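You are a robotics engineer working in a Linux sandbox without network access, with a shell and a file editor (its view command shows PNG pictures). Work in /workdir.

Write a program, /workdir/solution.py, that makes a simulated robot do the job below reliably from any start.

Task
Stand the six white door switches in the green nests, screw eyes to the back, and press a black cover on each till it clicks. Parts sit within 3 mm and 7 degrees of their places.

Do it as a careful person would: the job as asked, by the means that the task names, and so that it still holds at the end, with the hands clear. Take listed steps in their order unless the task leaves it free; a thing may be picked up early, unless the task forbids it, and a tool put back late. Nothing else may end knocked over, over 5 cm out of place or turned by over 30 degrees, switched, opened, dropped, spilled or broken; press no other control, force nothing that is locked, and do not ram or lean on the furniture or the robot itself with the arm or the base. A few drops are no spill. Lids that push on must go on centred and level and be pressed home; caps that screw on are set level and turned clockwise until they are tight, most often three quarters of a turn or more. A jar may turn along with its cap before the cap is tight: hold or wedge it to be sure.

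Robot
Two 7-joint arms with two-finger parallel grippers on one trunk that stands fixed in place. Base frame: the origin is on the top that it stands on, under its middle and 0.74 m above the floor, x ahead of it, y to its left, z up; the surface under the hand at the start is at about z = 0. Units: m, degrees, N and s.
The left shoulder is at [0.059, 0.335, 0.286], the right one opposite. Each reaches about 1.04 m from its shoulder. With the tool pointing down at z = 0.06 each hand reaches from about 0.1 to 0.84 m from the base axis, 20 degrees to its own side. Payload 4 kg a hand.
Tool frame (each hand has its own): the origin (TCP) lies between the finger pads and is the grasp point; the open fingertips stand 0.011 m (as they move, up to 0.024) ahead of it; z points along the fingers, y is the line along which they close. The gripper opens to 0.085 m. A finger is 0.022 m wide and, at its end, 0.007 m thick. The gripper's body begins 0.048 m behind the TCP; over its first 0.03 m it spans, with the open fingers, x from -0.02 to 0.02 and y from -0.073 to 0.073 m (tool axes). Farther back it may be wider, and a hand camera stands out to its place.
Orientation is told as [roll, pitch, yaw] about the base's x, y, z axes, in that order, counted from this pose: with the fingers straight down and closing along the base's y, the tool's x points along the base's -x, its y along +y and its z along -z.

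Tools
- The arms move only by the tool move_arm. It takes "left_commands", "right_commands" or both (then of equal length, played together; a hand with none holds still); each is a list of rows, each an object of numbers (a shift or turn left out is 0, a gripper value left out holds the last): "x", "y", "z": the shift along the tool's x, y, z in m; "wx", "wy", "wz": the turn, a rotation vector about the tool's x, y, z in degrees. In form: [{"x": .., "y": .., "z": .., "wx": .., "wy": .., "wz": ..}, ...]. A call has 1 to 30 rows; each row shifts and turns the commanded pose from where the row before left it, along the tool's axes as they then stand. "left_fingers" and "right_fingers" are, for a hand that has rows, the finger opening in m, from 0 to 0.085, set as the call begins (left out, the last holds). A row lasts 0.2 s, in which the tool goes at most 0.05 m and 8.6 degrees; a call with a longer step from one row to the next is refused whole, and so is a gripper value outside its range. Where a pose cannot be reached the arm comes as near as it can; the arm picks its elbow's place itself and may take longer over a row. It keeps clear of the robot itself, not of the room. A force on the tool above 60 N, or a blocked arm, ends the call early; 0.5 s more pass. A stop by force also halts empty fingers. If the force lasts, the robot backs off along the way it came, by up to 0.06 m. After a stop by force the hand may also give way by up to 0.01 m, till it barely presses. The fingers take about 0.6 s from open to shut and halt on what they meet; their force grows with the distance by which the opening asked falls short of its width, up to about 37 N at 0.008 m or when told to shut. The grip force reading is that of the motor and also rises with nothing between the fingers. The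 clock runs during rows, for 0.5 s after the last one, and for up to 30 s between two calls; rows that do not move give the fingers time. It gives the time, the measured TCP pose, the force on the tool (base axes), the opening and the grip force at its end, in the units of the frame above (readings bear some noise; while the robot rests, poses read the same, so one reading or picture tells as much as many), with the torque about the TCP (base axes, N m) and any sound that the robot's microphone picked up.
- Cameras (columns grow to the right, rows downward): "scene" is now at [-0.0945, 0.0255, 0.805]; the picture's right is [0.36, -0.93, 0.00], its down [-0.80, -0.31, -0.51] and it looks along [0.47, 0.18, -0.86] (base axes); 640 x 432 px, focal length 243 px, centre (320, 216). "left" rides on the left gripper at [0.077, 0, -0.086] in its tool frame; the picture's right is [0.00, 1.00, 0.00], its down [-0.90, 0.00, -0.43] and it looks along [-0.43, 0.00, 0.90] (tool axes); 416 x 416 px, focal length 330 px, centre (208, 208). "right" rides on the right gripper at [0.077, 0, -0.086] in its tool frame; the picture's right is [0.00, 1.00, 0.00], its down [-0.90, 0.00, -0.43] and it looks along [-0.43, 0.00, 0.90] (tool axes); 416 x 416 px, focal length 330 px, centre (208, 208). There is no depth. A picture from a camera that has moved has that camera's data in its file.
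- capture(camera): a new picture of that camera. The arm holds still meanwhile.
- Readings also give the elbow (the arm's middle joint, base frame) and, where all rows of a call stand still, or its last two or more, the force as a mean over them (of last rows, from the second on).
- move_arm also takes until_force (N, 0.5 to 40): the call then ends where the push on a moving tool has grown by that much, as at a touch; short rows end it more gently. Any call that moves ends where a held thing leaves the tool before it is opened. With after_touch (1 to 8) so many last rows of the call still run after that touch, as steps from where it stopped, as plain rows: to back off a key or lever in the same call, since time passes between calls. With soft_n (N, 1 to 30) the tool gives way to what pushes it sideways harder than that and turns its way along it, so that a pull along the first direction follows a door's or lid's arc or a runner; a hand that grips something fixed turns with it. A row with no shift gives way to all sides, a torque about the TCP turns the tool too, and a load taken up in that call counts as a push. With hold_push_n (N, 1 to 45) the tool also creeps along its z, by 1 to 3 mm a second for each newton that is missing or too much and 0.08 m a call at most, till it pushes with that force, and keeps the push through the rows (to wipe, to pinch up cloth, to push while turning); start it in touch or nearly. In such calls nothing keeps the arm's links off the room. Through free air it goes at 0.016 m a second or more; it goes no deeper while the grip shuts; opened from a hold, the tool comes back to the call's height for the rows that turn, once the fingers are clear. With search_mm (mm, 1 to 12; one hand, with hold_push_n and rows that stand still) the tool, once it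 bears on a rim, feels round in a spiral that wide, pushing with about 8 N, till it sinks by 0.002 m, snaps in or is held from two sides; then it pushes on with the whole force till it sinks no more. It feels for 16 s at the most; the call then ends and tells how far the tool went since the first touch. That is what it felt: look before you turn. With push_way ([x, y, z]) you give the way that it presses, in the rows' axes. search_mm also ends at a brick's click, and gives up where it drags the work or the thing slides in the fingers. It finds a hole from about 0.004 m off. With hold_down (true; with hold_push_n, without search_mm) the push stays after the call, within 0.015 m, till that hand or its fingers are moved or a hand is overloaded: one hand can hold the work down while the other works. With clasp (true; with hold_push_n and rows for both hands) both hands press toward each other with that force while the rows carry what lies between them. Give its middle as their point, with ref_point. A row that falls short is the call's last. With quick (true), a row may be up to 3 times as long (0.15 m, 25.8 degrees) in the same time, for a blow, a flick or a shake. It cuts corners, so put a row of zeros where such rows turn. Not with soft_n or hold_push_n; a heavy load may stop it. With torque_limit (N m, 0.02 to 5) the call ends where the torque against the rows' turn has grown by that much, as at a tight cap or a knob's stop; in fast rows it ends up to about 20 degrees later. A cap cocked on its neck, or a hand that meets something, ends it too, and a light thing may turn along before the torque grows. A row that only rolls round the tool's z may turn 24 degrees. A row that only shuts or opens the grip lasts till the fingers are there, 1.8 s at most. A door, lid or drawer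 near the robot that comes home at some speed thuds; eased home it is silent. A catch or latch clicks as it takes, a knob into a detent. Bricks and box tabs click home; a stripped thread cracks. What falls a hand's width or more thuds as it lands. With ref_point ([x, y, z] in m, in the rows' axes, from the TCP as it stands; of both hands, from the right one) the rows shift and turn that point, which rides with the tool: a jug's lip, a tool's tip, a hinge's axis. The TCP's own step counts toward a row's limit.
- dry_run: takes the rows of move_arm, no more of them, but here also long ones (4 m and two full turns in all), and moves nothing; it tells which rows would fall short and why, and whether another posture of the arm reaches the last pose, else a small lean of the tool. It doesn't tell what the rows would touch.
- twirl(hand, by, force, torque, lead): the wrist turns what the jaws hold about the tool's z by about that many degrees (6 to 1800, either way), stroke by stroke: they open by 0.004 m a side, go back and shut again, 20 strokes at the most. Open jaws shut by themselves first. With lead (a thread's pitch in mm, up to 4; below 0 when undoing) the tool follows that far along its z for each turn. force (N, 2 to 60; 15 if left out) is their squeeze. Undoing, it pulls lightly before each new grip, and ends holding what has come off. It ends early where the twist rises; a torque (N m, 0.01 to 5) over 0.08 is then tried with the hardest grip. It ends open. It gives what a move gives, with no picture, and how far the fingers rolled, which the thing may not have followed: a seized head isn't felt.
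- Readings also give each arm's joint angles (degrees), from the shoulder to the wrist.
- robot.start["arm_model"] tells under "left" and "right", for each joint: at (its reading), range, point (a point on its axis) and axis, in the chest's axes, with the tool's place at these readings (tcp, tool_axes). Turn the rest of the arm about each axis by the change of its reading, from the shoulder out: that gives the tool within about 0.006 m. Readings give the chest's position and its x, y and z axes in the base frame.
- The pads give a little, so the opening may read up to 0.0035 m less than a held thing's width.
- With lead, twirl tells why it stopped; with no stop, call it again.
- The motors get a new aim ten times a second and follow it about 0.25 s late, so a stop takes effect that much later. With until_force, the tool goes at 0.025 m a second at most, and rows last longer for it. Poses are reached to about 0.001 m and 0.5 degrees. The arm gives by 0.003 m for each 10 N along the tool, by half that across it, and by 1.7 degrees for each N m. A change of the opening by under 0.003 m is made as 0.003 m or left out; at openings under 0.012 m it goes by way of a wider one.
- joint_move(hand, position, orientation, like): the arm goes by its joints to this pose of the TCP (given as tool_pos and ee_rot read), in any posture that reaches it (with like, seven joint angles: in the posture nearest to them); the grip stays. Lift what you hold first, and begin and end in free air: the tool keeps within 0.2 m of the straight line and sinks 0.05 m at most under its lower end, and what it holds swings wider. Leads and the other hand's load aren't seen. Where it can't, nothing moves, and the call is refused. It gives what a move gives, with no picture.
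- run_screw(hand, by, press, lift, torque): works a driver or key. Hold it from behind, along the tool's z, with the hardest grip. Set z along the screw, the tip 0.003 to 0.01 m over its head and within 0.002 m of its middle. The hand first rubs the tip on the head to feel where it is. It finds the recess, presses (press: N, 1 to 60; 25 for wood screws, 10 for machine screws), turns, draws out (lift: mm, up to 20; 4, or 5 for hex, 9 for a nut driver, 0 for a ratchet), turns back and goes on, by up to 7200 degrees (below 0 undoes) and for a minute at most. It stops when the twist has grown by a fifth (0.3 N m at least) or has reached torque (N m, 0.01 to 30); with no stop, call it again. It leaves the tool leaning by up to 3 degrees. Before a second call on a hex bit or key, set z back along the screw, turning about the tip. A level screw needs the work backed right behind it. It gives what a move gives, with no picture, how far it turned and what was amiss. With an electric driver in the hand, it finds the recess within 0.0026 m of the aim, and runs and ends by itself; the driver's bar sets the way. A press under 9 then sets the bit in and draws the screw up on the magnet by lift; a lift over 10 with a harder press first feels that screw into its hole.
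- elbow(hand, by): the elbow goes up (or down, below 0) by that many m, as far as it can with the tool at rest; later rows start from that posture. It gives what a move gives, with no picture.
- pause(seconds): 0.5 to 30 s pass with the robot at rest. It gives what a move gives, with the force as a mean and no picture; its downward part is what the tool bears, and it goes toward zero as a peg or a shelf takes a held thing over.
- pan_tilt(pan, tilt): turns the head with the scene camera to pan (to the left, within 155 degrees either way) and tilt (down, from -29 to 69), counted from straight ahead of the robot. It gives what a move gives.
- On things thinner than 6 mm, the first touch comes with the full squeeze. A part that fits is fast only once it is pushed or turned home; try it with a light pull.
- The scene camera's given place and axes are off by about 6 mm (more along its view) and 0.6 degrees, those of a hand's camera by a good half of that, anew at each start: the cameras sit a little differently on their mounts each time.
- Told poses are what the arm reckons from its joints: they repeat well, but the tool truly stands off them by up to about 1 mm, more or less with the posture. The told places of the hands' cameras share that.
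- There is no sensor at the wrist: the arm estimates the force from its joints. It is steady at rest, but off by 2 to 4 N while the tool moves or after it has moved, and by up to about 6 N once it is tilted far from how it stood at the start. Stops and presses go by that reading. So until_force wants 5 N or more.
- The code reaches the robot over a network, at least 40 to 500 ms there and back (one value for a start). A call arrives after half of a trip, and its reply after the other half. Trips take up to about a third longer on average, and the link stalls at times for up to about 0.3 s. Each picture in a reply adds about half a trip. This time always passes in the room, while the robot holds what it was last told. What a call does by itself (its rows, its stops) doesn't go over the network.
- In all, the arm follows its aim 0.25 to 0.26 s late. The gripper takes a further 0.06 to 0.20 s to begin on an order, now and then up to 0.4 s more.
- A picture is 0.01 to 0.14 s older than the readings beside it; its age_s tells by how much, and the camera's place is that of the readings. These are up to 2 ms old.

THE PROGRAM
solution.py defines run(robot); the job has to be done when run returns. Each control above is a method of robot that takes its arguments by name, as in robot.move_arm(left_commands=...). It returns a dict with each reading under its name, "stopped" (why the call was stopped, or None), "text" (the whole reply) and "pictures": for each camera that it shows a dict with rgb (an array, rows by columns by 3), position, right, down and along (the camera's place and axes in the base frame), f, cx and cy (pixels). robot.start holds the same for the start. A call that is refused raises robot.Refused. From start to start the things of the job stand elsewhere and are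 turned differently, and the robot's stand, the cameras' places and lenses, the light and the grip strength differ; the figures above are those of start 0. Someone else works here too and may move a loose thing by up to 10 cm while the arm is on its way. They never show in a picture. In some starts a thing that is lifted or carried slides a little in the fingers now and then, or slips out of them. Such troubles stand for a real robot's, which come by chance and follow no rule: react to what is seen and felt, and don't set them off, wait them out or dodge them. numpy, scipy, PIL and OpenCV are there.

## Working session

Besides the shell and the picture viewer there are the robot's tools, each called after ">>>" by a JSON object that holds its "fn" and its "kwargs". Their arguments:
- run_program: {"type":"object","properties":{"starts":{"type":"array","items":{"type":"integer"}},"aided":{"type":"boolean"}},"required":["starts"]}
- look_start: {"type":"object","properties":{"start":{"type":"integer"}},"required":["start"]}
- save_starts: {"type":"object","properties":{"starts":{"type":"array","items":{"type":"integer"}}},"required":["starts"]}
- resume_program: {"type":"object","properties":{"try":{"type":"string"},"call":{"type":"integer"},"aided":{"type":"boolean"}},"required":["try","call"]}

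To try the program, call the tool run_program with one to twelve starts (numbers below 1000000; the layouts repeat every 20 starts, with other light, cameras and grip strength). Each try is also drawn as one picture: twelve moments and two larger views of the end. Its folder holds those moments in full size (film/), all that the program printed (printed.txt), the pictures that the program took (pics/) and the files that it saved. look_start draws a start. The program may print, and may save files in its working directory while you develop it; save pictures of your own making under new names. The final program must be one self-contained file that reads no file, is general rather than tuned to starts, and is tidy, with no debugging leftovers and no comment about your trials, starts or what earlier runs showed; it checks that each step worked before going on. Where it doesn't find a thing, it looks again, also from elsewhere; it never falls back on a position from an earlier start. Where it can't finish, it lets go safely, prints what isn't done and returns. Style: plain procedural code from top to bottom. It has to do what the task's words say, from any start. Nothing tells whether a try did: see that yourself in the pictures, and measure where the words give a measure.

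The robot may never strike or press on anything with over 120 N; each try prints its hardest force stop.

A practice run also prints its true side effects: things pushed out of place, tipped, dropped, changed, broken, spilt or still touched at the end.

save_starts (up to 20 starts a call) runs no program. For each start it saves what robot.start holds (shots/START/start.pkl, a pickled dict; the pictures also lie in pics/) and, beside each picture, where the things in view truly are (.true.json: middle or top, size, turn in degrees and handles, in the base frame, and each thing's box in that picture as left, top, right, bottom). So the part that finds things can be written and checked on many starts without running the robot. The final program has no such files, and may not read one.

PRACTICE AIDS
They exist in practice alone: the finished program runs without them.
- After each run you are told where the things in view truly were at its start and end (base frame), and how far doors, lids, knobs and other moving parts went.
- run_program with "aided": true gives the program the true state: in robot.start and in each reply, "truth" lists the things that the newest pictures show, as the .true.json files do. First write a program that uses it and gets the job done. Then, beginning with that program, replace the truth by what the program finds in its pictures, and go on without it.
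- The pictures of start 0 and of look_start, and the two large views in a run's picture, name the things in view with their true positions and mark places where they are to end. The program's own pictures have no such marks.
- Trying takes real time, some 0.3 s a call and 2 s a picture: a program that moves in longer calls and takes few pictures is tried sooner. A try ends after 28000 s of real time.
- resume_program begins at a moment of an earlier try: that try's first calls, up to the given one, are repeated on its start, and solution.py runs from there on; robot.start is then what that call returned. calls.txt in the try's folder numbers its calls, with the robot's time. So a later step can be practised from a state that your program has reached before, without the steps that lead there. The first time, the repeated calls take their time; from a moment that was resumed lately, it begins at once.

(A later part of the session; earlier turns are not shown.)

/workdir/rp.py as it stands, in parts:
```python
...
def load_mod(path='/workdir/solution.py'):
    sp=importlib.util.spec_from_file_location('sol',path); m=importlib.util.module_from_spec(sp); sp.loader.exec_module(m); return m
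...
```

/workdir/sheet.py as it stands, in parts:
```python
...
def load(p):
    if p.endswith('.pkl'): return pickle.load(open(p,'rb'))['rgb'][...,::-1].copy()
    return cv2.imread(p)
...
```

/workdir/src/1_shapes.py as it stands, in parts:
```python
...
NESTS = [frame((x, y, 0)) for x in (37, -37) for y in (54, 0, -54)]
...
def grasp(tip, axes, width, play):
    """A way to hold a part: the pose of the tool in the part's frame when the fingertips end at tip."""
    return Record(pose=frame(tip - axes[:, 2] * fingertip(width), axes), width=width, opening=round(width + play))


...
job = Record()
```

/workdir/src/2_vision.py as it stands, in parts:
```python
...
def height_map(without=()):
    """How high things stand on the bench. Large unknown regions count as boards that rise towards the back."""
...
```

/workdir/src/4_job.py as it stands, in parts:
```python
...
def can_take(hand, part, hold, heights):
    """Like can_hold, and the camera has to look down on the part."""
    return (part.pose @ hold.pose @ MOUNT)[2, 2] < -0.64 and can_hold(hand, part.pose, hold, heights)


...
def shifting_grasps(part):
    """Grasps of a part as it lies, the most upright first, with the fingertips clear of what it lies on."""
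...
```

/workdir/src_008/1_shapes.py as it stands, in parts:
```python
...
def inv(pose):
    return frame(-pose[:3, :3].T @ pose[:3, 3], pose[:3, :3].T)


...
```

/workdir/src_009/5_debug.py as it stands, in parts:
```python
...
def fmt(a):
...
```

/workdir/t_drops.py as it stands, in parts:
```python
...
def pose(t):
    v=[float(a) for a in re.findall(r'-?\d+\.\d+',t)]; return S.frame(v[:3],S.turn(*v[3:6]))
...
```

```bash
cd /workdir && cat src/4_job.py
```

```text
# ---------------------------------------------------------------- the job

SURVEY = [(120, 520), (380, 430), (410, 150), (130, 170), (160, -110), (410, -110)]
APPROACH = 45


def survey(variant=0):
    """Look over the whole bench ahead for the fixture and the parts."""
    pics = [pic for pic in (view(spot, 440, variant) for spot in SURVEY) if pic]
    if job.fixture is None:
        find_fixture(pics)
    if job.fixture is not None:
        for pic in pics:
            take_stock(pic)


def all_found():
    parts = sum(job.fitted, [part for part in job.loose if part.score > SURE])
    return all(sum(part.kind is kind for part in parts) >= len(NESTS) for kind in (SWITCH, COVER))


def look_around(place):
    """Look round a place, from farther off and from other sides, until all parts are accounted for."""
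    for variant, distance in ((0, 280), (1, 440), (1, 280)):
        pic = view(place, distance, variant)
        if pic:
            take_stock(pic)
            if all_found():
                break


def inspect():
    """Look at the fixture from above and bring the list of what is in its nests into line with what is seen."""
    pic = view(job.fixture[:3, 3], 260)
    if pic and refit_fixture(pic):
        for nest, parts in enumerate(job.fitted):
            level = nest_level(pic, nest)
            if level is not None and level < len(parts):
                note("NEST LOST", nest, level)  #D
                del parts[level:]


def open_nests(kind):
    return [nest for nest, parts in enumerate(job.fitted) if len(parts) == kind.level - 1]


def candidates(kind):
    """The surest loose parts nearest to the fixture, as many as are needed; the farthest to the left come first."""
    parts = [part for part in job.loose if part.kind is kind]
    parts.sort(key=lambda part: length(middle(part) - job.fixture[:3, 3]) + 1000 * max(0, SURE - part.score))
    return sorted(parts[:len(open_nests(kind))], key=lambda part: -length(middle(part) - SHOULDER["right"]))


def hands_for(part):
    return sorted(SIDE, key=lambda hand: abs(length(middle(part)[:2] - SHOULDER[hand][:2]) - 450) + 150 * (hand in job.parked))


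def can_hold(hand, pose, hold, heights):
    """Whether a hand has the reach and the room to grip or let go of a part at this pose."""
    tool = pose @ hold.pose
    return (tool[2, 2] < -0.5 and in_reach(hand, tool) and in_reach(hand, raised(tool, APPROACH))
            and all(room(heights, hand_points(round(opening)), tool) > 0.3 for opening in (hold.opening, hold.width)))


def can_take(hand, part, hold, heights):
    """Like can_hold, and the camera has to look down on the part."""
    return (part.pose @ hold.pose @ MOUNT)[2, 2] < -0.64 and can_hold(hand, part.pose, hold, heights)


def nests_for(kind, hand, hold, heights):
    return [nest for nest in open_nests(kind) if can_hold(hand, seat_pose(kind, nest), hold, heights)]


def fitting_plans(part, heights, around_nests):
    """Ways to take a part straight into a nest."""
    for hold, hand in product(part.kind.fitting, hands_for(part)):
        if can_take(hand, part, hold, heights):
            for nest in nests_for(part.kind, hand, hold, around_nests)[:3]:
                yield Record(part=part, hand=hand, grasp=hold, nest=nest, target=seat_pose(part.kind, nest))


def shifting_grasps(part):
    """Grasps of a part as it lies, the most upright first, with the fingertips clear of what it lies on."""
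    floor = apply(part.pose, part.kind.shape.hull)[:, 2].min()
    for lean, play, (centre, axis, width), slide, side in product((0, 15, -15, 30, -30, 42, -42, 50, -50, 58, -58), PLAYS,
                                                                  part.kind.pinches, (0, 7, -7), (1, -1)):
        across, centre = side * part.pose[:3, axis], apply(part.pose, centre)
        level = unit(np.cross(across, -UP))
        axes = np.c_[level, across, np.cross(level, across)] @ turn(y=lean)
        tip = centre + axes @ (slide, 0, 5)
        tip[2] = max(tip[2], floor + 1.4 + 11 * abs(axes[2, 0]) + (width + play + 14) / 2 * abs(across[2]))
        aside, _, depth = (tip - centre) @ axes
        if abs(across[2]) < 0.2 and abs(aside) < 10 and depth > 1.5:
            yield grasp(apply(inv(part.pose), tip), part.pose[:3, :3].T @ axes, width, play)


def free_spots(part, heights, around_nests):
    """Places on open bench, each with a turn, from which a part can be fitted; the nearest to the fixture first."""
    kind, clear = part.kind, cv2.dilate(heights, disc(22)) < 1
    ways = [(hand, hold) for hand, hold in product(SIDE, kind.fitting[:2]) if nests_for(kind, hand, hold, around_nests)]
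    places = [apply(job.fixture, (x, y, 0)) for x, y in sorted(product(span(240, 30), span(330, 30)), key=length)]
    places = [place for place in places if clear[tuple(cells(place)[::-1])] and length(place - middle(part)) > 40]
    return [(place, yaw) for place, yaw in product(places[:80:2], range(0, 360, 45))
            if any(can_hold(hand, resting(kind, turn(z=yaw) @ kind.rests[0], place), hold, heights) for hand, hold in ways)]


def shifting_plans(part, heights, around_nests):
    """Ways to lay a part down where, and the way up, that it can be fitted from."""
    spots, grasps = free_spots(part, heights, around_nests), list(shifting_grasps(part))
    for release, hold, hand in product(part.kind.releases, grasps, hands_for(part)):
        if (release @ hold.pose[:3, :3])[2, 2] < -0.6 and can_take(hand, part, hold, heights):
            poses = (raised(resting(part.kind, turn(z=yaw) @ release, place), 2) for place, yaw in spots)
            for pose in islice((pose for pose in poses if can_hold(hand, pose, hold, heights)), 0, 12, 4):
                yield Record(part=part, hand=hand, grasp=hold, nest=None, target=pose)


def gist(plan):
    """What tells one plan from another when misses are counted."""
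    return plan.hand, plan.nest, plan.grasp.opening, tuple(np.rint(10 * plan.grasp.pose[:3, 0]))


def choose_plan(kind, misses):
    """The first plan for which the whole way is clear and in reach: into a nest if possible, else to a better place."""
    around_nests = height_map(without=[parts[0] for parts in job.fitted if parts and kind is COVER])
    for plans, part in product((fitting_plans, shifting_plans), candidates(kind)):
        heights = height_map(without=[part])
        for plan in islice((plan for plan in plans(part, heights, around_nests) if misses[gist(plan)] < 2), 30):
            hand, hold = plan.hand, plan.grasp
            take, put = part.pose @ hold.pose, plan.target @ hold.pose
            over = raised(take, APPROACH)
            fetch = next(routes(hand, job.aim[hand], over, carried_points(hold.opening), heights), None)
            load = carried_points(hold.width, kind, inv(hold.pose))
            bring = fetch and next(routes(hand, over, raised(put, APPROACH), load, heights), None)
            if bring:
                make_way_for(hand)
                if rehearse(hand, fetch + [[take], [over]] + bring + [[put]]):
                    note("PLAN", kind.name, hand, "nest", plan.nest, "part", part.pose, "tool", take, "to", put, hold.width, hold.opening)  #D
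                    return plan
    return None


def holding(hand):
    return job.held is not None and grip_width(hand) > 4


def pick(plan):
    """Look at the part from just above, grip it and lift it; says whether it is in the hand."""
    hand, hold, planned = plan.hand, plan.grasp, plan.part
    if hand not in job.calibrated:
        view(middle(planned), 400, hands=[hand])
        return False
    set_fingers(hand, hold.opening)
    if not travel(hand, raised(planned.pose @ hold.pose, APPROACH)):
        return False
    pic = capture(hand)
    take_stock(pic)
    part = next((part for part in job.loose if part.seen is pic and length(middle(part) - middle(planned)) < 16), None)
    if part is None:
        note("not there")  #D
        job.loose = except_for(job.loose, [planned])
        look_around(middle(planned))
        return False
    if part.kind is not planned.kind or not close(part.pose, planned.pose, 10, 15):
        return False
    take = part.pose @ hold.pose
    if room(height_map(without=[part]), hand_points(hold.opening), take) < -1:
        return False
    if go_straight(hand, raised(take, 22)) and feel_to(hand, take):
        set_fingers(hand, 0)
        note("  grip", round(grip_width(hand), 1), job.reading[hand + "_grasp_force"], "err", (tool_pose(hand) - take)[:3, 3].round(1))  #D
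        if abs(grip_width(hand) - hold.width) < 3:
            job.loose = except_for(job.loose, [part])
            pose = inv(tool_pose(hand)) @ part.pose
            job.held = Record(kind=part.kind, hand=hand, grasp=hold, pose=inv(hold.pose), origin=part.pose)
            job.held.pose[[0, 2], 3] = pose[[0, 2], 3]
            go_straight(hand, raised(take, APPROACH))
            return True
        set_fingers(hand, hold.opening)
    go_straight(hand, raised(job.aim[hand], APPROACH))
    return False


def let_go(hand):
    """Open the fingers and lift the hand clear."""
    set_fingers(hand, max(job.held.grasp.opening, round(grip_width(hand))))
    job.held = None
    go_straight(hand, raised(job.aim[hand], APPROACH))


def line_up(plan, shift):
    """Bring the held part over its target, going by a picture of both; gives the tool's pose at the target."""
    hand, kind = plan.hand, job.held.kind
    for _ in range(4):
        if not holding(hand):
            break
        pic = capture(hand)
        held = find_in_hand(pic)
        if held is None or not refit_fixture(pic):
            break
        put = seat_pose(kind, plan.nest) @ frame(shift) @ inv(held)
        over = raised(put, kind.hover)
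        settled = close(pic.tool, over, 3.5, 2)
        if not (go_straight(hand, raised(over, max(0, job.aim[hand][2, 3] - over[2, 3] - 3))) and feel_to(hand, over)):
            break
        if settled:
            return put
    return None


def insert_switch(hand, put):
    """Lower the switch into its pocket; says whether it reached the bottom."""
    feel_to(hand, raised(put, -2), stride=4)
    note("  insert", (tool_pose(hand) - put)[:3, 3].round(1), job.reading[hand + "_contact_force"])  #D
    return tool_pose(hand)[2, 3] - put[2, 3] < 3


def press_cover(hand, put):
    """Set the cover on its switch and press ever harder; says whether it clicked."""
    job.heard = ""
    feel_to(hand, raised(put, 2), stride=4)
    start = job.aim[hand]
    for depth in range(6, 28, 3):
        pressed = move(hand, line(job.aim[hand], raised(start, -depth), 1.5))
        note("  press", depth, (tool_pose(hand) - put)[:3, 3].round(1), job.reading[hand + "_contact_force"], job.heard)  #D
        height, push = tool_pose(hand)[2, 3] - put[2, 3], job.reading[hand + "_contact_force"][2]
        if not pressed or "snap" in job.heard or push > 34 or height > (3.2 if push > 16 else 5):
            break
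    move(hand, line(job.aim[hand], raised(start, tool_pose(hand)[2, 3] - start[2, 3]), 5))
    return "snap" in job.heard


def fit(plan):
    """Bring the held part into its nest. After a miss it tries a little ahead and behind; says whether the part is home."""
    hand, kind = plan.hand, job.held.kind
    put = plan.target @ inv(job.held.pose)
    if not travel(hand, raised(put, APPROACH)):
        return False
    feel_to(hand, raised(put, kind.hover + 2))
    for shift in (0, 1.5, -1.5, 3, -3):
        put = line_up(plan, (shift, 0, 0))
        if put is None:
            break
        if (insert_switch if kind is SWITCH else press_cover)(hand, put):
            return True
        go_straight(hand, raised(put, kind.hover))
    go_straight(hand, raised(job.aim[hand], APPROACH - kind.hover))
    return False


def lay_down(hand, pose):
    """Lower the held part onto the bench at this pose and let go; says whether it got there."""
    put = pose @ inv(job.held.pose)
    if not (holding(hand) and travel(hand, raised(put, APPROACH))):
        return False
    feel_to(hand, raised(put, -2), stride=4)
    let_go(hand)
    return True


def put_away(hand, pose):
    """Get rid of the held part: lay it at this pose on the bench, or else set it down on what is below the hand."""
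    if not lay_down(hand, pose):
        note("LOST", holding(hand), tool_pose(hand))  #D
        if holding(hand):
            feel_to(hand, raised(job.aim[hand], -job.aim[hand][2, 3]))
        let_go(hand)


def deliver(plan):
    """Carry the held part to its target, or else back to where it lay, and see where it has ended; says whether it arrived."""
    hand, kind, nest = plan.hand, job.held.kind, plan.nest
    if nest is not None and fit(plan):
        let_go(hand)
        pic = capture(hand)
        refit_fixture(pic)
        part = find_in_nest(pic, kind, nest)
        job.fitted[nest].append(part or Record(kind=kind, pose=NESTS[nest] @ kind.seat))
        if part is None:
            note("NOT SEATED")  #D
            inspect()
        return part is not None
    arrived = nest is None and lay_down(hand, plan.target)
    if not arrived:
        note("DELIVERY FAILED")  #D
        put_away(hand, plan.part.pose)
    look_around(tool_pose(hand)[:3, 3])
    if not arrived:
        inspect()
    return arrived


def fit_all(kind):
    """Fit parts of one kind until no nest is open for them, or nothing more can be done."""
    searches, misses = 0, Counter()
    for _ in range(30):
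        if not open_nests(kind):
            break
        plan = choose_plan(kind, misses)
        if plan:
            misses[gist(plan)] += not (pick(plan) and deliver(plan))
        elif searches < 2:
            note("NO PLAN", [part.pose for part in candidates(kind)])  #D
            searches, misses = searches + 1, Counter()
            survey(searches)
            for part in candidates(kind):
                look_around(middle(part))
        else:
            break


def assemble():
    """Find the fixture, fit the switches and then the covers, and check the result; what is amiss gets a second round."""
    for variant in range(3):
        if job.fixture is None:
            survey(variant)
    if job.fixture is None:
        print("The fixture with the green nests was not found.")
        return
    for _ in range(2):
        fit_all(SWITCH)
        fit_all(COVER)
        inspect()
        if all(len(parts) == COVER.level for parts in job.fitted):
            break


def run(robot):
    robot = debug_begin(robot)  #D
    vars(job).update(robot=robot, reading=robot.start, heard="", parked=set(), calibrated=set(), held=None, loose=[],
                     fixture=None, fitted=[[] for _ in NESTS], free=np.zeros(MAP_SIZE, bool), mount=dict.fromkeys(SIDE, MOUNT))
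    job.aim = {hand: tool_pose(hand) for hand in SIDE}
    try:
        assemble()
    except robot.Refused as refusal:
        print("The robot refused a call:", refusal)
        if job.held:
            put_away(job.held.hand, job.held.origin)
    for hand in SIDE:
        park(hand)
    for kind in (SWITCH, COVER):
        missing = sum(len(parts) < kind.level for parts in job.fitted)
        print(f"Not done: {missing} of the six nests lack their {kind.name}." if missing else f"Every nest has its {kind.name}.")
```

```bash
cd /workdir && cat src/5_debug.py src/x_collect.py build.py; ls; ls runs | tail -40
```

```text
# ---- debug
import pickle, time, traceback, os
DBG = Record(log=[], n=0, shown={}, verbose=bool(os.environ.get("VERB")), t0=time.time(), out=".", file=None)


def fmt(a):
    if isinstance(a, np.ndarray) and a.shape == (4, 4):
        R = a[:3, :3] @ DOWN if a[2, 2] < -0.3 and False else a[:3, :3]
        return "<%.1f %.1f %.1f|%.1f %.1f %.1f>" % (*a[:3, 3], *Rotation.from_matrix(R).as_euler("xyz", degrees=True))
    if isinstance(a, (list, tuple)):
        return "[" + " ".join(map(fmt, a)) + "]"
    if isinstance(a, np.ndarray):
        return "(" + " ".join("%g" % v for v in a.ravel()) + ")"
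    return str(a)


def note(*a, quiet=False):
    if quiet: return
    line_ = "%3d %4d/%3d " % (DBG.n, time.time() - DBG.t0, time.process_time()) + " ".join(map(fmt, a))
    if DBG.file: DBG.file.write(line_ + "\n"); DBG.file.flush()
    if DBG.verbose: print(line_)


def show(pic, shape, pose, blockers):
    if getattr(DBG, "pic", None) is not pic:
        DBG.pic = pic
        DBG.im = cv2.resize((255 * np.clip(pic.rgb[..., ::-1] / 255, 0, 1) ** 0.7).astype(np.uint8), None, fx=2, fy=2, interpolation=cv2.INTER_CUBIC)
    i = visible(pic, shape, pose, blockers)
    for u, v in (project(pic, apply(inv(pic.camera) @ pose, shape.points[i])) + 0.5) * 2:
        DBG.im[int(v), int(u)] = (0, 255, 255) if shape is FIXTURE else (0, 0, 255)
    cv2.imwrite(f"{DBG.out}/fit_{getattr(pic, 'n', 0):03d}.jpg", DBG.im, [cv2.IMWRITE_JPEG_QUALITY, 92])


class Recorder:
    def __init__(self, robot):
        self.robot, self.start, self.Refused = robot, robot.start, robot.Refused
        self.f = open("record.pkl", "wb")
        self.dump("start", {}, robot.start)

    def dump(self, name, kw, reply):
        r = {k: v for k, v in reply.items() if k != "pictures"}
        r["pictures"] = {c: {**p, "rgb": cv2.imencode(".png", p["rgb"])[1]} for c, p in reply.get("pictures", {}).items()}
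        pickle.dump((name, kw, r), self.f); self.f.flush()

    def __getattr__(self, name):
        def call(**kw):
            reply = getattr(self.robot, name)(**kw)
            DBG.n += 1
            self.dump(name, kw, reply)
            return reply
        return call


_picture = picture


def picture(*a):
    pic = _picture(*a)
    pic.n = DBG.n
    return pic


class Stop(Exception): pass


_run = run


def run(robot):
    try: _run(robot)
    except Stop: print("stopped early")


def debug_begin(robot):
    DBG.n = 0
    DBG.file = open(f"{DBG.out}/log.txt", "w")
    return robot if getattr(robot, "replay", False) is True else Recorder(robot)


# ---- data collection: fit some parts, then drop a few over the fixture and photograph them
_deliver = deliver
INJ = Record(rng=None, count=0, drops=0)


def deliver(plan):
    if INJ.rng is None:
        INJ.rng = np.random.default_rng(int(job.robot.start["pictures"]["scene"]["rgb"].sum()))
        INJ.after = INJ.rng.choice([0, 1, 2, 3, 6, 6, 7, 8])
        INJ.places = INJ.rng.permutation(4)
    if sum(map(len, job.fitted)) < INJ.after:
        return _deliver(plan)
    rng, hand = INJ.rng, plan.hand
    k = INJ.places[INJ.drops]
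    for _ in range(20):
        goal = nudge(np.array([0, 0, 0, 0, 0, rng.uniform(-70, 70)])) @ plan.target @ inv(job.held.pose)
        goal[:3, 3] = apply(job.fixture, ((1 if k % 2 else -1) * rng.uniform(5, 60), (1 if k // 2 else -1) * rng.uniform(5, 70), rng.uniform(95, 110)))
        if in_reach(hand, goal) and travel(hand, goal):
            break
    note("DROP", job.held.kind.name, tool_pose(hand) @ job.held.pose)
    let_go(hand)
    INJ.drops += 1
    for variant in (0, 1, 1):
        pic = view(job.fixture[:3, 3], 260, variant)
        note("DROPVIEW", bool(pic) and refit_fixture(pic), [len(f) for f in job.fitted])
    if INJ.drops == 3:
        raise Stop
    return True
import sys,glob,re
final=len(sys.argv)>1 and sys.argv[1]=='final'
files=sorted(glob.glob('/workdir/src/[1-4]_*.py'))+([] if final else ['/workdir/src/5_debug.py']+['/workdir/src/'+a for a in sys.argv[1:]])
t=''.join(open(f).read() for f in files)
if final: t=''.join(l for l in t.splitlines(True) if not l.rstrip().endswith('#D'))
open(sys.argv[2] if final and len(sys.argv)>2 else '/workdir/solution.py','w').write(t)
print(len(t.splitlines()),'lines')
build.py
geo.py
hm.py
lib0.py
pics
rp.py
runs
sf2.py
sf3.py
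sf4.py
sf5.py
sf6.py
shapefit.py
shapes.py
sheet.py
shots
solution.py
src
src_008
src_009
start0
sub.py
t1.py
t_cal.py
t_drops.py
t_ds.py
t_ev.py
t_hand.py
t_hand2.py
t_hand3.py
t_nest.py
t_nest2.py
t_plan.py
t_pre.py
t_pre2.py
t_rec.py
t_state.py
t_stats.py
t_stock.py
t_stray.py
t_sur.py
t_under.py
t_x.py
tri.py
v
zoom.py
006_start1
006_start2
007_start2
007_start3
007_start4
007_start5
007_start6
007_start7
008_start10
008_start11
008_start12
008_start13
008_start14
008_start15
008_start2
008_start4
008_start6
008_start7
008_start8
008_start9
009_start16
009_start17
009_start18
009_start19
009_start21
009_start27
009_start28
009_start29
009_start31
009_start33
009_start34
009_start35
010_start100
010_start102
010_start105
010_start107
010_start109
010_start111
010_start114
010_start117
```

```bash
cd /workdir && for f in sub.py rp.py t_state.py t_plan.py t_stray.py t_pre2.py t_sur.py; do echo "#### $f"; cat $f; done
```

```text
#### sub.py
def sub(p,*pairs):
    p='/workdir/'+p; t=open(p).read()
    for a,b in pairs:
        assert t.count(a)==1,(p,a,t.count(a))
        t=t.replace(a,b)
    open(p,'w').write(t)
def between(p,a,b,new):
    p='/workdir/'+p; t=open(p).read(); i=t.index(a); j=t.index(b,i+1) if b else len(t)
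    open(p,'w').write(t[:i]+new+t[j:])
#### rp.py
import pickle,sys,os,re,importlib.util,numpy as np,cv2
def load_mod(path='/workdir/solution.py'):
    sp=importlib.util.spec_from_file_location('sol',path); m=importlib.util.module_from_spec(sp); sp.loader.exec_module(m); return m
def record(d):
    out=[]
    with open(d+'/record.pkl','rb') as f:
        while True:
            try: n,k,r=pickle.load(f)
            except Exception: break
            for p in r['pictures'].values(): p['rgb']=cv2.imdecode(p['rgb'],1)
            out.append((n,k,r))
    return out
class End(BaseException): pass
class Replay:
    replay=True
    class Refused(Exception): pass
    def __init__(s,rec,stop=None): s.rec=rec; s.i=0; s.start=rec[0][2]; s.stop=stop or len(rec)-1
    def __getattr__(s,name):
        def call(**kw):
            s.i+=1; s.mod.DBG.n=s.i
            if s.i>s.stop or s.rec[s.i][0]!=name: raise End(f'{s.i} {name}')
            return s.rec[s.i][2]
        return call
def replay(d,stop=None,mod=None,verbose=False):
    S=load_mod(mod or d+'/solution.py'); R=Replay(record(d),stop); R.mod=S
    os.makedirs('/tmp/rp',exist_ok=True); S.DBG.out='/tmp/rp'; S.DBG.verbose=verbose
    try: S.run(R)
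    except End as e: print('replay ended',e)
    return S
def mounts(S,d):
    m={}
    for l in open(d+'/log.txt'):
        g=re.match(r'.* calibrate (\w+) \S+ \((.*)\)',l)
        if g: m.setdefault(g[1],[]).append(np.array(g[2].split(),float))
    return {h:S.MOUNT@S.nudge(np.mean(m[h][-2:],0)) if h in m else S.MOUNT for h in S.SIDE}
def pics(S,d,which=None):
    S.job.mount=mounts(S,d); S.job.held=None; out={}
    class Rb:
        def capture(s,camera): return s.r
    S.job.robot=Rb()
    for i,(n,k,r) in enumerate(record(d)):
        if 'left_tool_pos' in r: S.job.reading=r
        if n=='capture' and (which is None or i in which):
            S.job.robot.r=r; S.DBG.n=i; out[i]=S.capture(k['camera'])
    return out
#### t_state.py
from rp import *
import copy
d=sys.argv[1]; O=replay(d,int(sys.argv[2]))
j=dict(vars(O.job)); j.pop('robot')
def plain(p): return dict(kind=p.kind.name,pose=p.pose,score=getattr(p,'score',1))
j['loose']=[plain(p) for p in j['loose']]; j['fitted']=[[plain(p) for p in f] for f in j['fitted']]; j['held']=None
pickle.dump(j,open('/tmp/state_%s_%s.pkl'%(d.split('/')[-1],sys.argv[2]),'wb'))
#### t_plan.py
from rp import *
import time
from itertools import islice
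def load_state(S,f):
    j=pickle.load(open(f,'rb')); vars(S.job).update(j)
    conv=lambda p:S.Record(kind=getattr(S,p['kind'].upper()),pose=p['pose'],score=p['score'],seen=None)
    S.job.loose=[conv(p) for p in j['loose']]; S.job.fitted=[[conv(p) for p in f] for f in j['fitted']]
if __name__=='__main__':
  for f in sys.argv[1:]:
    S=load_mod(); load_state(S,f); kind=S.COVER; print(f)
    an=S.height_map(without=[p[0] for p in S.job.fitted if p])
    for part in S.candidates(kind):
        h=S.height_map(without=[part])
        for pl in (S.fitting_plans,S.shifting_plans):
            t=time.time(); r=list(islice(pl(part,h,an),30))
            print(' ',S.fmt(part.pose),pl.__name__,len(r),round(time.time()-t,1),*([r[0].hand,r[0].grasp.width,r[0].grasp.opening,S.fmt(part.pose@r[0].grasp.pose),S.fmt(r[0].target)] if r else []))
#### t_stray.py
from rp import *
import time
from multiprocessing import Pool
D=pickle.load(open('/tmp/drops.pkl','rb'))
def one(job):
    d,V,fx,k=job; S=load_mod(); S.show=lambda *a:None; rec=record(d)
    ns=[n for n,_ in V[3*k:3*k+3]]; P=list(pics(S,d,ns).values()); lv=V[3*k][1]
    vars(S.job).update(fixture=fx[ns[0]],loose=[],free=np.zeros(S.MAP_SIZE,bool),fitted=[[S.Record(kind=q,pose=S.NESTS[i]@q.seat) for q in (S.SWITCH,S.COVER)[:lv[i]]] for i in range(6)])
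    for p in P: S.take_stock(p)
    kind=S.COVER if min(lv) else S.SWITCH; S.weigh_pixels(P[0],kind); out=[]
    truth=[t for t in rec[ns[0]][2]['truth'] if t['name'] in('white door switch','black switch cover')]
    for place,_ in list(S.patches(P[0],20)):
        if S.length(place-S.job.fixture[:3,3])>135: continue
        t=time.time(); part=S.find_stray(P,kind,place); 
        c=S.apply(part.pose,(8.7,0,14) if part.kind is S.SWITCH else (0,0,8)); tr=min(truth,key=lambda t:S.length(np.array(t['centre'])*1000-c))
        txt='%s %d %s %.2f %s err %s tilt %.0f/%s %.0fs'%(d[-3:],k,part.kind.name,part.score,S.fmt(part.detail),S.fmt((c-np.array(tr['centre'])*1000).round()),np.degrees(np.arccos(part.pose[2,2])),tr.get('tilt',0),time.time()-t)
        ims=[]
        for p in P:
            u=S.project(p,S.apply(S.inv(p.camera),S.middle(part))); im=cv2.resize(cv2.getRectSubPix((255*np.clip(p.rgb[...,::-1]/255,0,1)**.7).astype(np.uint8),(80,80),tuple(np.rint(u))),None,fx=2.5,fy=2.5,interpolation=cv2.INTER_CUBIC)
            i=S.visible(p,part.kind.shape,part.pose,S.in_front(p))
            for a,b in (S.project(p,S.apply(S.inv(p.camera)@part.pose,part.kind.shape.points[i]))-np.rint(u)+40)*2.5:
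                if 0<=a<200 and 0<=b<200: im[int(b),int(a)]=(0,0,255)
            ims.append(im)
        p=P[0]; u=S.project(p,S.apply(S.inv(p.camera),S.middle(part))); ev=cv2.resize(cv2.getRectSubPix(p.evidence,(80,80),tuple(np.rint(u))),None,fx=2.5,fy=2.5,interpolation=cv2.INTER_NEAREST)
        ims[2]=np.dstack([((ev+1)*127).astype(np.uint8)]*3)
        im=np.hstack(ims); cv2.putText(im,'%s %d %.2f'%(d[-3:],k,part.score),(3,15),0,0.5,(0,255,255),1)
        out.append((txt,im,dict(d=d,k=k,ns=ns,lv=lv,kind=part.kind.name,pose=part.pose,score=part.score,fixture=S.job.fixture)))
    return out
if __name__=='__main__':
    ks=[int(a) for a in sys.argv[1:]] or [2]
    R=sum(Pool(2).map(one,[(*x,k) for x in D for k in ks],1),[])
    for t,_,_ in R: print(t)
    pickle.dump([r[2] for r in R],open('/tmp/strays.pkl','wb'))
    ims=[r[1] for r in R]; ims+=[0*ims[0]]*(-len(ims)%3)
    cv2.imwrite('v/a.png',np.vstack([np.hstack(ims[i:i+3]) for i in range(0,len(ims),3)]))
#### t_pre2.py
from rp import *
S=load_mod(); D=pickle.load(open('/tmp/pre.pkl','rb'))
def pic_of(e):
    class Rb:
        def capture(s,camera): return e['reply']
    vars(S.job).update(robot=Rb(),mount=e['mount'],held=None,reading=e['reading'],fixture=e['fx'],fitted=[[]],loose=[],free=np.zeros(S.MAP_SIZE,bool))
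    return S.capture(e['hand'])
if __name__=='__main__':
  R=[]
  for e in D:
    pic=pic_of(e)
    usable = ~S.silhouette(pic, S.hand_things(pic), 4) & ~S.silhouette(pic, S.fixed_things(), 2)
    ev = np.where(usable, np.where(S.grown(pic.other & usable, 1), 1, -1), 0).astype(np.float32)
    p=S.fit_loose(pic,getattr(S,e['kind'].upper()),e['pose'],ev)
    R.append((p.score,e['d'][5:],e['n'],e['kind'],S.fmt(getattr(p,'detail','')),S.gap(e['pose'],p.pose).round(1)))
  R.sort(key=lambda r:r[0])
  for r in R[:32]: print(round(r[0],2),*r[1:])
  print(np.percentile([r[0] for r in R],[5,25,50,75,95]))
#### t_sur.py
# recognition on the survey pictures: true against false scores
from rp import *
import glob,time
from multiprocessing import Pool
def pose(S,t):
    v=[float(a) for a in re.findall(r'-?\d+\.\d+',t)]; return S.frame(v[:3],S.turn(*v[3:6]))
def one(d):
    S=load_mod(); S.show=lambda *a:None
    L=open(d+'/log.txt').read().splitlines()
    first=int(next(l for l in L if ' PLAN ' in l).split()[0])
    truth=[(g[1],pose(S,g[2])) for l in L for g in [re.search(r'PLAN (\w+) \w+ nest \w+ part <(.*?)>',l) or re.search(r'gone (cover) <(.*?)>',l)] if g]
    P=[p for n,p in pics(S,d,range(first)).items() if p.opening>80]
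    S.job.fixture=pose(S,next(l for l in L if ' fixture ' in l).split('<')[1]); S.job.fitted=[[]]
    out=[]; rec=S.recognise
    def spy(pic,box,ev):
        p=rec(pic,box,ev); place=S.on_level(pic,box[:2]+box[2:]/2,8)
        near=[(k,t) for k,t in truth if np.linalg.norm(S.apply(t,getattr(S,k.upper()).middle)[:2]-place[:2])<20]
        lab='none' if not near else 'right' if any(k==p.kind.name and S.close(t,p.pose,8,10) for k,t in near) else 'wrong'
        out.append((lab,round(p.score,2),d[5:],pic.n,p.kind.name,S.fmt(getattr(p,'detail','')),S.fmt(p.pose),box.tolist())); return p
    S.recognise=spy
    for p in P:
        S.job.loose=[]; S.job.free=np.zeros(S.MAP_SIZE,bool); S.take_stock(p)
    return out
if __name__=='__main__':
    ds=sorted(sum((glob.glob(a) for a in sys.argv[1:]),[]))
    R=sum(Pool(2).map(one,ds,1),[]); pickle.dump(R,open('/tmp/sur.pkl','wb'))
    for lab in ('right','wrong','none'):
        r=sorted((x for x in R if x[0]==lab),key=lambda x:x[1],reverse=lab!='right')
        print(lab,len(r),np.percentile([x[1] for x in r],[0,1,5,50,95,99,100]))
        for x in r[:9]: print('  ',*x[1:])
```

```bash
cd /workdir && python3 build.py && (OMP_NUM_THREADS=1 timeout 560 python3 t_stray.py 0 1 2)
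```

```text
1375 lines
100 0 switch 0.18 [0.26 [0.84 0.67 0.04] [0.38 0.58 0.13] [0.87 0.38 0.0]] err (-56 27 -18) tilt 82/0 19s
100 1 switch 0.14 [0.31 [0.69 0.66 0.04] [0.29 0.46 0.11] [0.51 0.38 0.0]] err (-62 30 -27) tilt 115/0 20s
100 2 switch 0.17 [0.38 [0.74 0.63 0.1] [0.3 0.53 0.11] [0.53 0.49 0.04]] err (-62 29 -27) tilt 118/0 18s
100 2 switch 0.62 [0.73 [0.88 0.94 0.0] [0.8 0.76 0.0] [0.79 0.93 0.0]] err (1 -0 0) tilt 80/80 23s
102 0 cover 0.29 [0.54 [0.66 0.99 0.29] [0.64 0.99 0.47] [0.66 0.99 0.42]] err (1 -1 -3) tilt 130/127 24s
102 1 cover 0.13 [0.35 [0.52 0.99 0.56] [0.5 0.98 0.55] [0.53 0.99 0.63]] err (1 -7 -12) tilt 151/146 25s
102 2 cover 0.17 [0.42 [0.63 1.0 0.34] [0.48 0.96 0.48] [0.29 0.99 0.54]] err (1 1 -12) tilt 160/146 24s
105 0 switch 0.13 [0.29 [0.81 0.64 0.11] [0.46 0.0 0.0] [0.78 0.34 0.02]] err (-57 80 -13) tilt 56/0 20s
105 0 switch 0.60 [0.68 [0.78 0.99 0.0] [0.68 1.0 0.0] [0.71 1.0 0.0]] err (-0 1 -2) tilt 160/158 23s
105 1 switch 0.59 [0.67 [0.76 0.99 0.0] [0.7 1.0 0.0] [0.71 1.0 0.0]] err (-0 1 -2) tilt 160/158 24s
105 1 switch 0.51 [0.66 [0.77 0.83 0.0] [0.76 0.84 0.0] [0.83 0.74 0.0]] err (-1 -0 -1) tilt 43/43 23s
105 2 switch 0.60 [0.66 [0.76 0.99 0.0] [0.75 1.0 0.0] [0.74 1.0 0.0]] err (-0 1 -1) tilt 159/158 23s
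105 2 switch 0.51 [0.69 [0.74 0.82 0.0] [0.76 0.86 0.0] [0.8 0.75 0.0]] err (-1 -0 -1) tilt 43/43 21s
105 2 switch 0.44 [0.6 [0.74 0.87 0.0] [0.73 0.87 0.0] [0.66 0.65 0.0]] err (-1 2 -2) tilt 87/85 21s
107 0 switch 0.54 [0.74 [0.85 0.83 0.0] [0.79 0.66 0.0] [0.79 0.84 0.0]] err (-0 -0 0) tilt 86/85 23s
107 1 switch 0.48 [0.61 [0.81 0.85 0.0] [0.67 0.69 0.0] [0.81 0.83 0.0]] err (-0 0 3) tilt 85/85 24s
107 1 switch 0.45 [0.72 [0.7 0.72 0.0] [0.7 0.67 0.0] [0.8 0.79 0.0]] err (-1 1 0) tilt 61/57 23s
107 2 switch 0.53 [0.72 [0.85 0.82 0.0] [0.83 0.66 0.0] [0.75 0.83 0.0]] err (0 -0 1) tilt 86/85 23s
107 2 switch 0.33 [0.58 [0.59 0.74 0.0] [0.51 0.66 0.0] [0.68 0.82 0.01]] err (-0 2 -2) tilt 70/57 23s
107 2 switch 0.19 [0.81 [0.71 0.87 0.0]] err (-0 1 0) tilt 86/85 23s
109 0 cover 0.40 [0.64 [0.7 0.99 0.23] [0.75 1.0 0.24] [0.56 1.0 0.27]] err (-1 -1 -4) tilt 145/137 26s
109 1 cover 0.41 [0.65 [0.7 0.98 0.24] [0.64 0.99 0.27] [0.71 0.99 0.24]] err (-1 -1 -4) tilt 140/137 24s
109 2 cover 0.43 [0.64 [0.72 0.99 0.23] [0.78 0.99 0.25] [0.66 1.0 0.27]] err (-1 -1 -3) tilt 140/137 23s
109 2 cover 0.42 [0.66 [0.7 0.99 0.24] [0.69 1.0 0.3] [0.71 0.95 0.2]] err (-1 -0 -0) tilt 4/0 23s
111 2 switch 0.52 [0.77 [0.58 0.96 0.0] [0.7 0.94 0.0] [0.62 0.94 0.0]] err (-0 -0 1) tilt 157/158 21s
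114 1 cover 0.16 [0.57 [0.67 0.99 0.05]] err (-1 1 3) tilt 119/121 21s
114 2 cover 0.26 [0.58 [0.59 0.86 0.21] [0.54 0.91 0.36] [0.51 0.93 0.32]] err (-2 -0 -1) tilt 68/72 17s
117 0 switch 0.59 [0.76 [0.78 0.91 0.0] [0.77 0.85 0.0] [0.71 0.93 0.0]] err (1 -1 1) tilt 43/43 25s
117 1 switch 0.47 [0.72 [0.73 0.71 0.0] [0.69 0.7 0.0] [0.8 0.82 0.0]] err (-0 -1 -1) tilt 65/63 23s
117 1 switch 0.55 [0.74 [0.71 0.91 0.0] [0.72 0.86 0.0] [0.69 0.93 0.0]] err (1 -1 -1) tilt 43/43 25s
117 2 switch 0.45 [0.7 [0.73 0.71 0.0] [0.7 0.66 0.0] [0.79 0.82 0.0]] err (-0 -1 -0) tilt 65/63 24s
117 2 switch 0.55 [0.73 [0.71 0.91 0.0] [0.74 0.86 0.0] [0.67 0.93 0.0]] err (1 -1 0) tilt 43/43 24s
```

View /workdir/v/a.png

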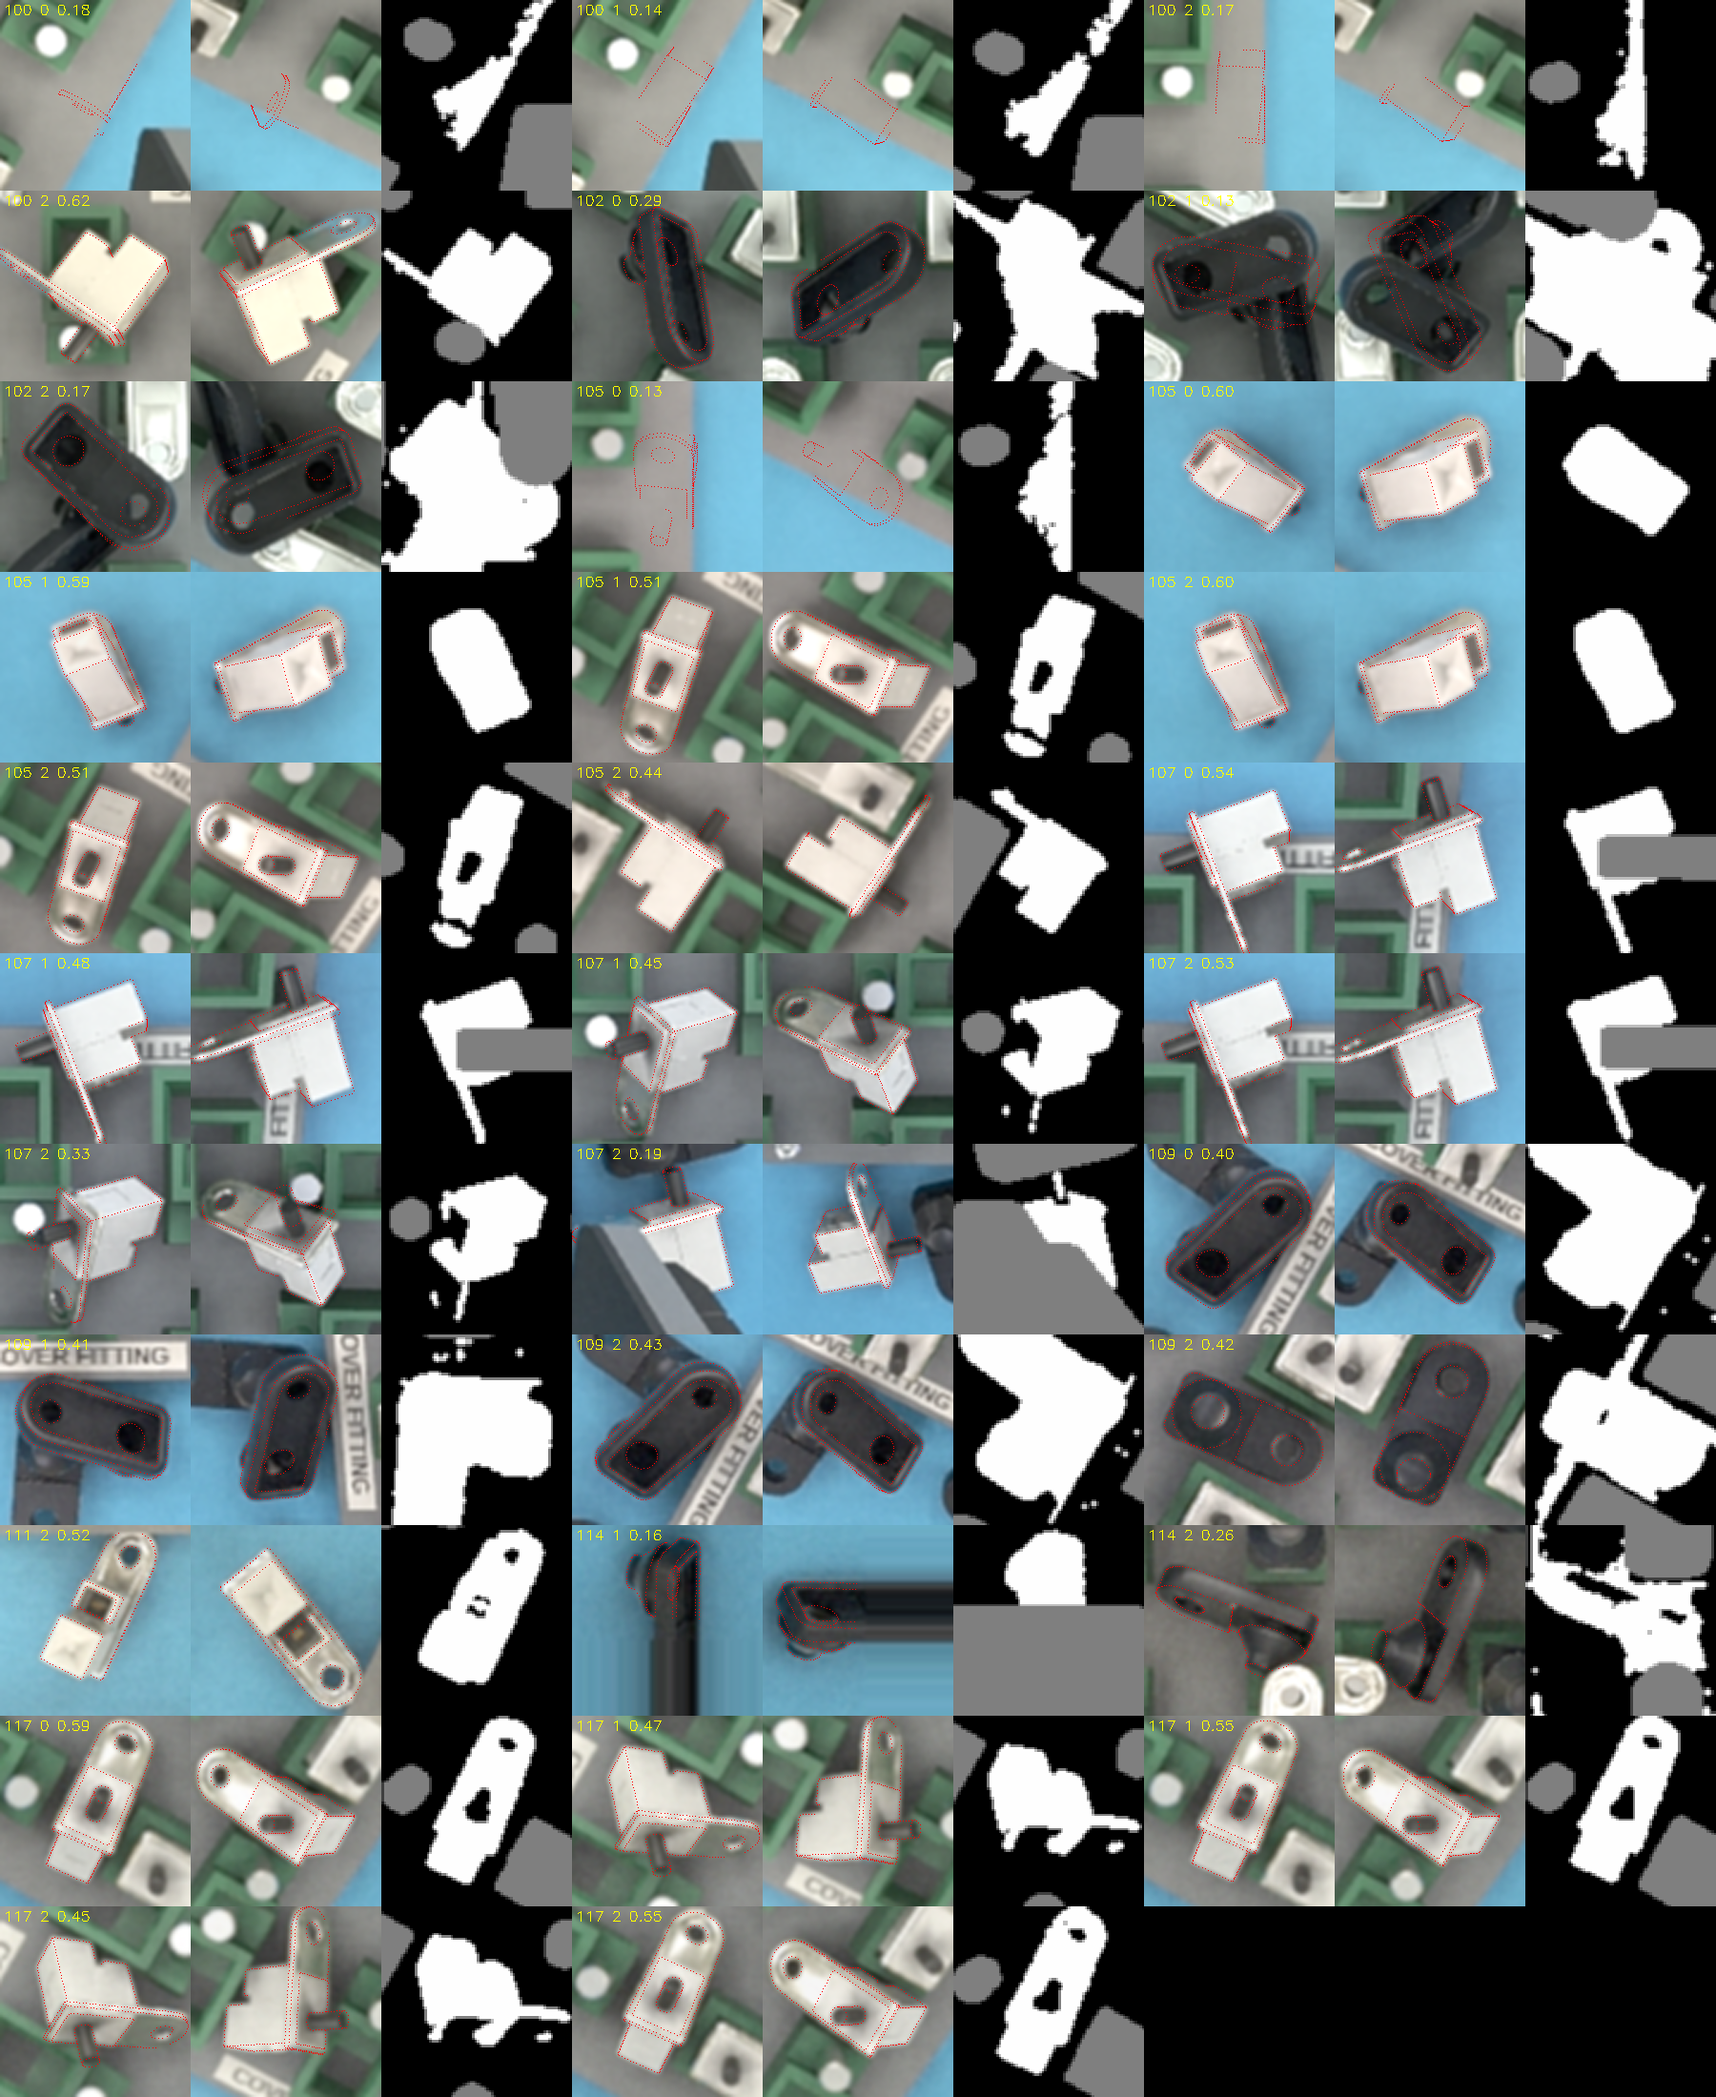

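```bash
cd /workdir && cat > t_sp.py <<'E'
from rp import *
import time
from itertools import islice
from multiprocessing import Pool
ST=[s for s in pickle.load(open('/tmp/strays.pkl','rb')) if s['score']>0.25]
seen=[];U=[]
for s in ST:
    if not any(o['d']==s['d'] and np.linalg.norm(o['pose'][:3,3]-s['pose'][:3,3])<6 for o in U): U.append(s)
def one(s):
    S=load_mod(); lv=s['lv']; kind=getattr(S,s['kind'].upper())
    part=S.Record(kind=kind,pose=s['pose'],score=1,stray=True)
    vars(S.job).update(fixture=s['fixture'],loose=[part],free=np.ones(S.MAP_SIZE,bool),parked=set(),fitted=[[S.Record(kind=q,pose=S.NESTS[i]@q.seat) for q in (S.SWITCH,S.COVER)[:lv[i]]] for i in range(6)])
    S.job.free[:,:200]=False; S.job.free[:,400:]=False
    an=S.height_map(without=[p[0] for p in S.job.fitted if p and kind is S.COVER]); h=S.height_map(without=[part])
    txt='%s %d %s %s'%(s['d'][-3:],s['k'],s['kind'],S.fmt(S.inv(s['fixture'])@s['pose']))
    G=list(S.shifting_grasps(part)); ok=[g for g in G if any(S.can_take(hd,part,g,h) for hd in S.SIDE)]
    txt+=' grasps %d ok %d'%(len(G),len(ok))
    for pl in (S.fitting_plans,S.shifting_plans):
        t=time.time(); r=list(islice(pl(part,h,an),30))
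        txt+=' | %d %.0fs'%(len(r),time.time()-t)
        if r: txt+=' %s w%.0f o%d tool %s'%(r[0].hand,r[0].grasp.width,r[0].grasp.opening,(part.pose@r[0].grasp.pose)[2,:3].round(2))+(' up %s'%r[0].target[2,:3].round(2) if r[0].nest is None else '')
    return txt
if __name__=='__main__':
    for t in Pool(2).map(one,U,1): print(t)
E
OMP_NUM_THREADS=1 timeout 560 python3 t_sp.py; cp /tmp/strays.pkl /tmp/drops.pkl v/
```

```text
100 2 switch <-42.0 -36.9 31.0|-80.1 3.2 -124.7> grasps 100 ok 58 | 0 0s | 30 1s right w44 o59 tool [ 0.5   0.06 -0.86] up [-0.09  0.    1.  ]
102 0 cover <17.1 32.7 27.7|135.2 -24.2 -56.0> grasps 0 ok 0 | 0 0s | 0 0s
105 0 switch <-17.8 -122.5 33.8|-172.2 18.6 -123.6> grasps 152 ok 57 | 0 0s | 0 0s
105 1 switch <-40.1 -31.2 12.4|-0.2 42.9 10.0> grasps 240 ok 0 | 0 0s | 0 1s
105 2 switch <43.2 27.1 15.8|87.0 6.7 -93.5> grasps 60 ok 0 | 0 0s | 0 0s
107 0 switch <-69.8 -14.7 16.9|85.9 1.3 21.6> grasps 100 ok 0 | 0 0s | 0 0s
107 1 switch <-14.3 34.0 18.6|50.3 40.0 -10.6> grasps 0 ok 0 | 0 0s | 0 0s
109 0 cover <-82.3 -6.4 16.2|-146.1 -9.3 69.4> grasps 108 ok 32 | 0 0s | 0 0s
109 2 cover <28.8 28.0 9.5|2.9 -3.2 5.1> grasps 184 ok 0 | 0 0s | 0 1s
111 2 switch <98.5 -51.0 35.7|171.1 20.3 154.8> grasps 140 ok 28 | 0 0s | 0 0s
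114 2 cover <13.5 14.2 18.6|-67.6 0.1 69.5> grasps 108 ok 0 | 0 0s | 0 1s
117 0 switch <9.3 -63.2 13.7|-0.3 43.0 95.4> grasps 240 ok 0 | 0 0s | 0 1s
117 1 switch <-39.9 37.0 17.1|60.7 29.9 28.9> grasps 0 ok 0 | 0 0s | 0 0s
```

```bash
cd /workdir && python3 --version && python3 - <<'E'
import glob,json,collections
for s in range(20):
    fs=glob.glob(f'shots/{s}/**/*scene*.true.json',recursive=True)
    if not fs: continue
    t=json.load(open(fs[0])); t=t if isinstance(t,list) else t.get('things',t)
    c=collections.Counter(x['name'] for x in t)
    print(s,c['white door switch'],c['black switch cover'],[k for k in c if k not in('white door switch','black switch cover')])
E
```

```text
Python 3.13.15
0 6 6 ['fifth switch plunger', 'third switch plunger', 'sixth switch plunger', 'fourth switch plunger']
1 6 6 ['fifth cover tip', 'second cover tip', 'fifth switch plunger', 'sixth switch plunger']
2 6 5 ['sixth switch plunger', 'fourth switch plunger', 'fifth switch plunger', 'third switch plunger', 'steel spring']
3 6 6 ['fifth switch plunger', 'sixth switch plunger', 'third switch plunger', 'fourth switch plunger']
4 6 5 ['sixth switch plunger', 'fourth switch plunger', 'fifth switch plunger', 'third switch plunger', 'steel spring']
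5 6 5 ['fifth switch plunger', 'third switch plunger', 'sixth switch plunger', 'fourth switch plunger', 'leaflet']
6 6 6 ['fifth switch plunger', 'third switch plunger', 'sixth switch plunger', 'fourth switch plunger']
7 6 6 ['leaflet', 'sixth switch plunger', 'fifth switch plunger', 'yellow slider']
8 6 4 ['second cover tip', 'sixth switch plunger', 'fourth switch plunger', 'fifth switch plunger', 'third switch plunger', 'leaflet']
9 6 6 ['sixth switch plunger', 'leaflet', 'yellow slider']
10 6 6 ['leaflet', 'fifth switch plunger', 'sixth switch plunger', 'fourth cover tip']
11 6 6 ['first cover tip', 'third cover tip', 'fifth switch plunger', 'third switch plunger']
12 6 6 ['fourth cover tip', 'leaflet', 'fifth switch plunger', 'sixth switch plunger']
13 6 6 ['fifth switch plunger', 'third switch plunger', 'sixth switch plunger', 'fourth switch plunger']
14 6 6 ['leaflet', 'fourth cover tip', 'third cover tip', 'yellow slider']
15 6 6 ['sixth switch plunger', 'fourth switch plunger', 'fifth switch plunger', 'third switch plunger']
16 6 6 ['fifth switch plunger', 'sixth switch plunger', 'leaflet', 'steel spring']
17 6 6 ['leaflet', 'fifth switch plunger', 'third switch plunger', 'sixth switch plunger']
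18 6 6 ['leaflet', 'fifth switch plunger', 'third switch plunger', 'fourth cover tip']
19 6 6 ['fifth switch plunger', 'third switch plunger', 'sixth switch plunger', 'fourth switch plunger']
```

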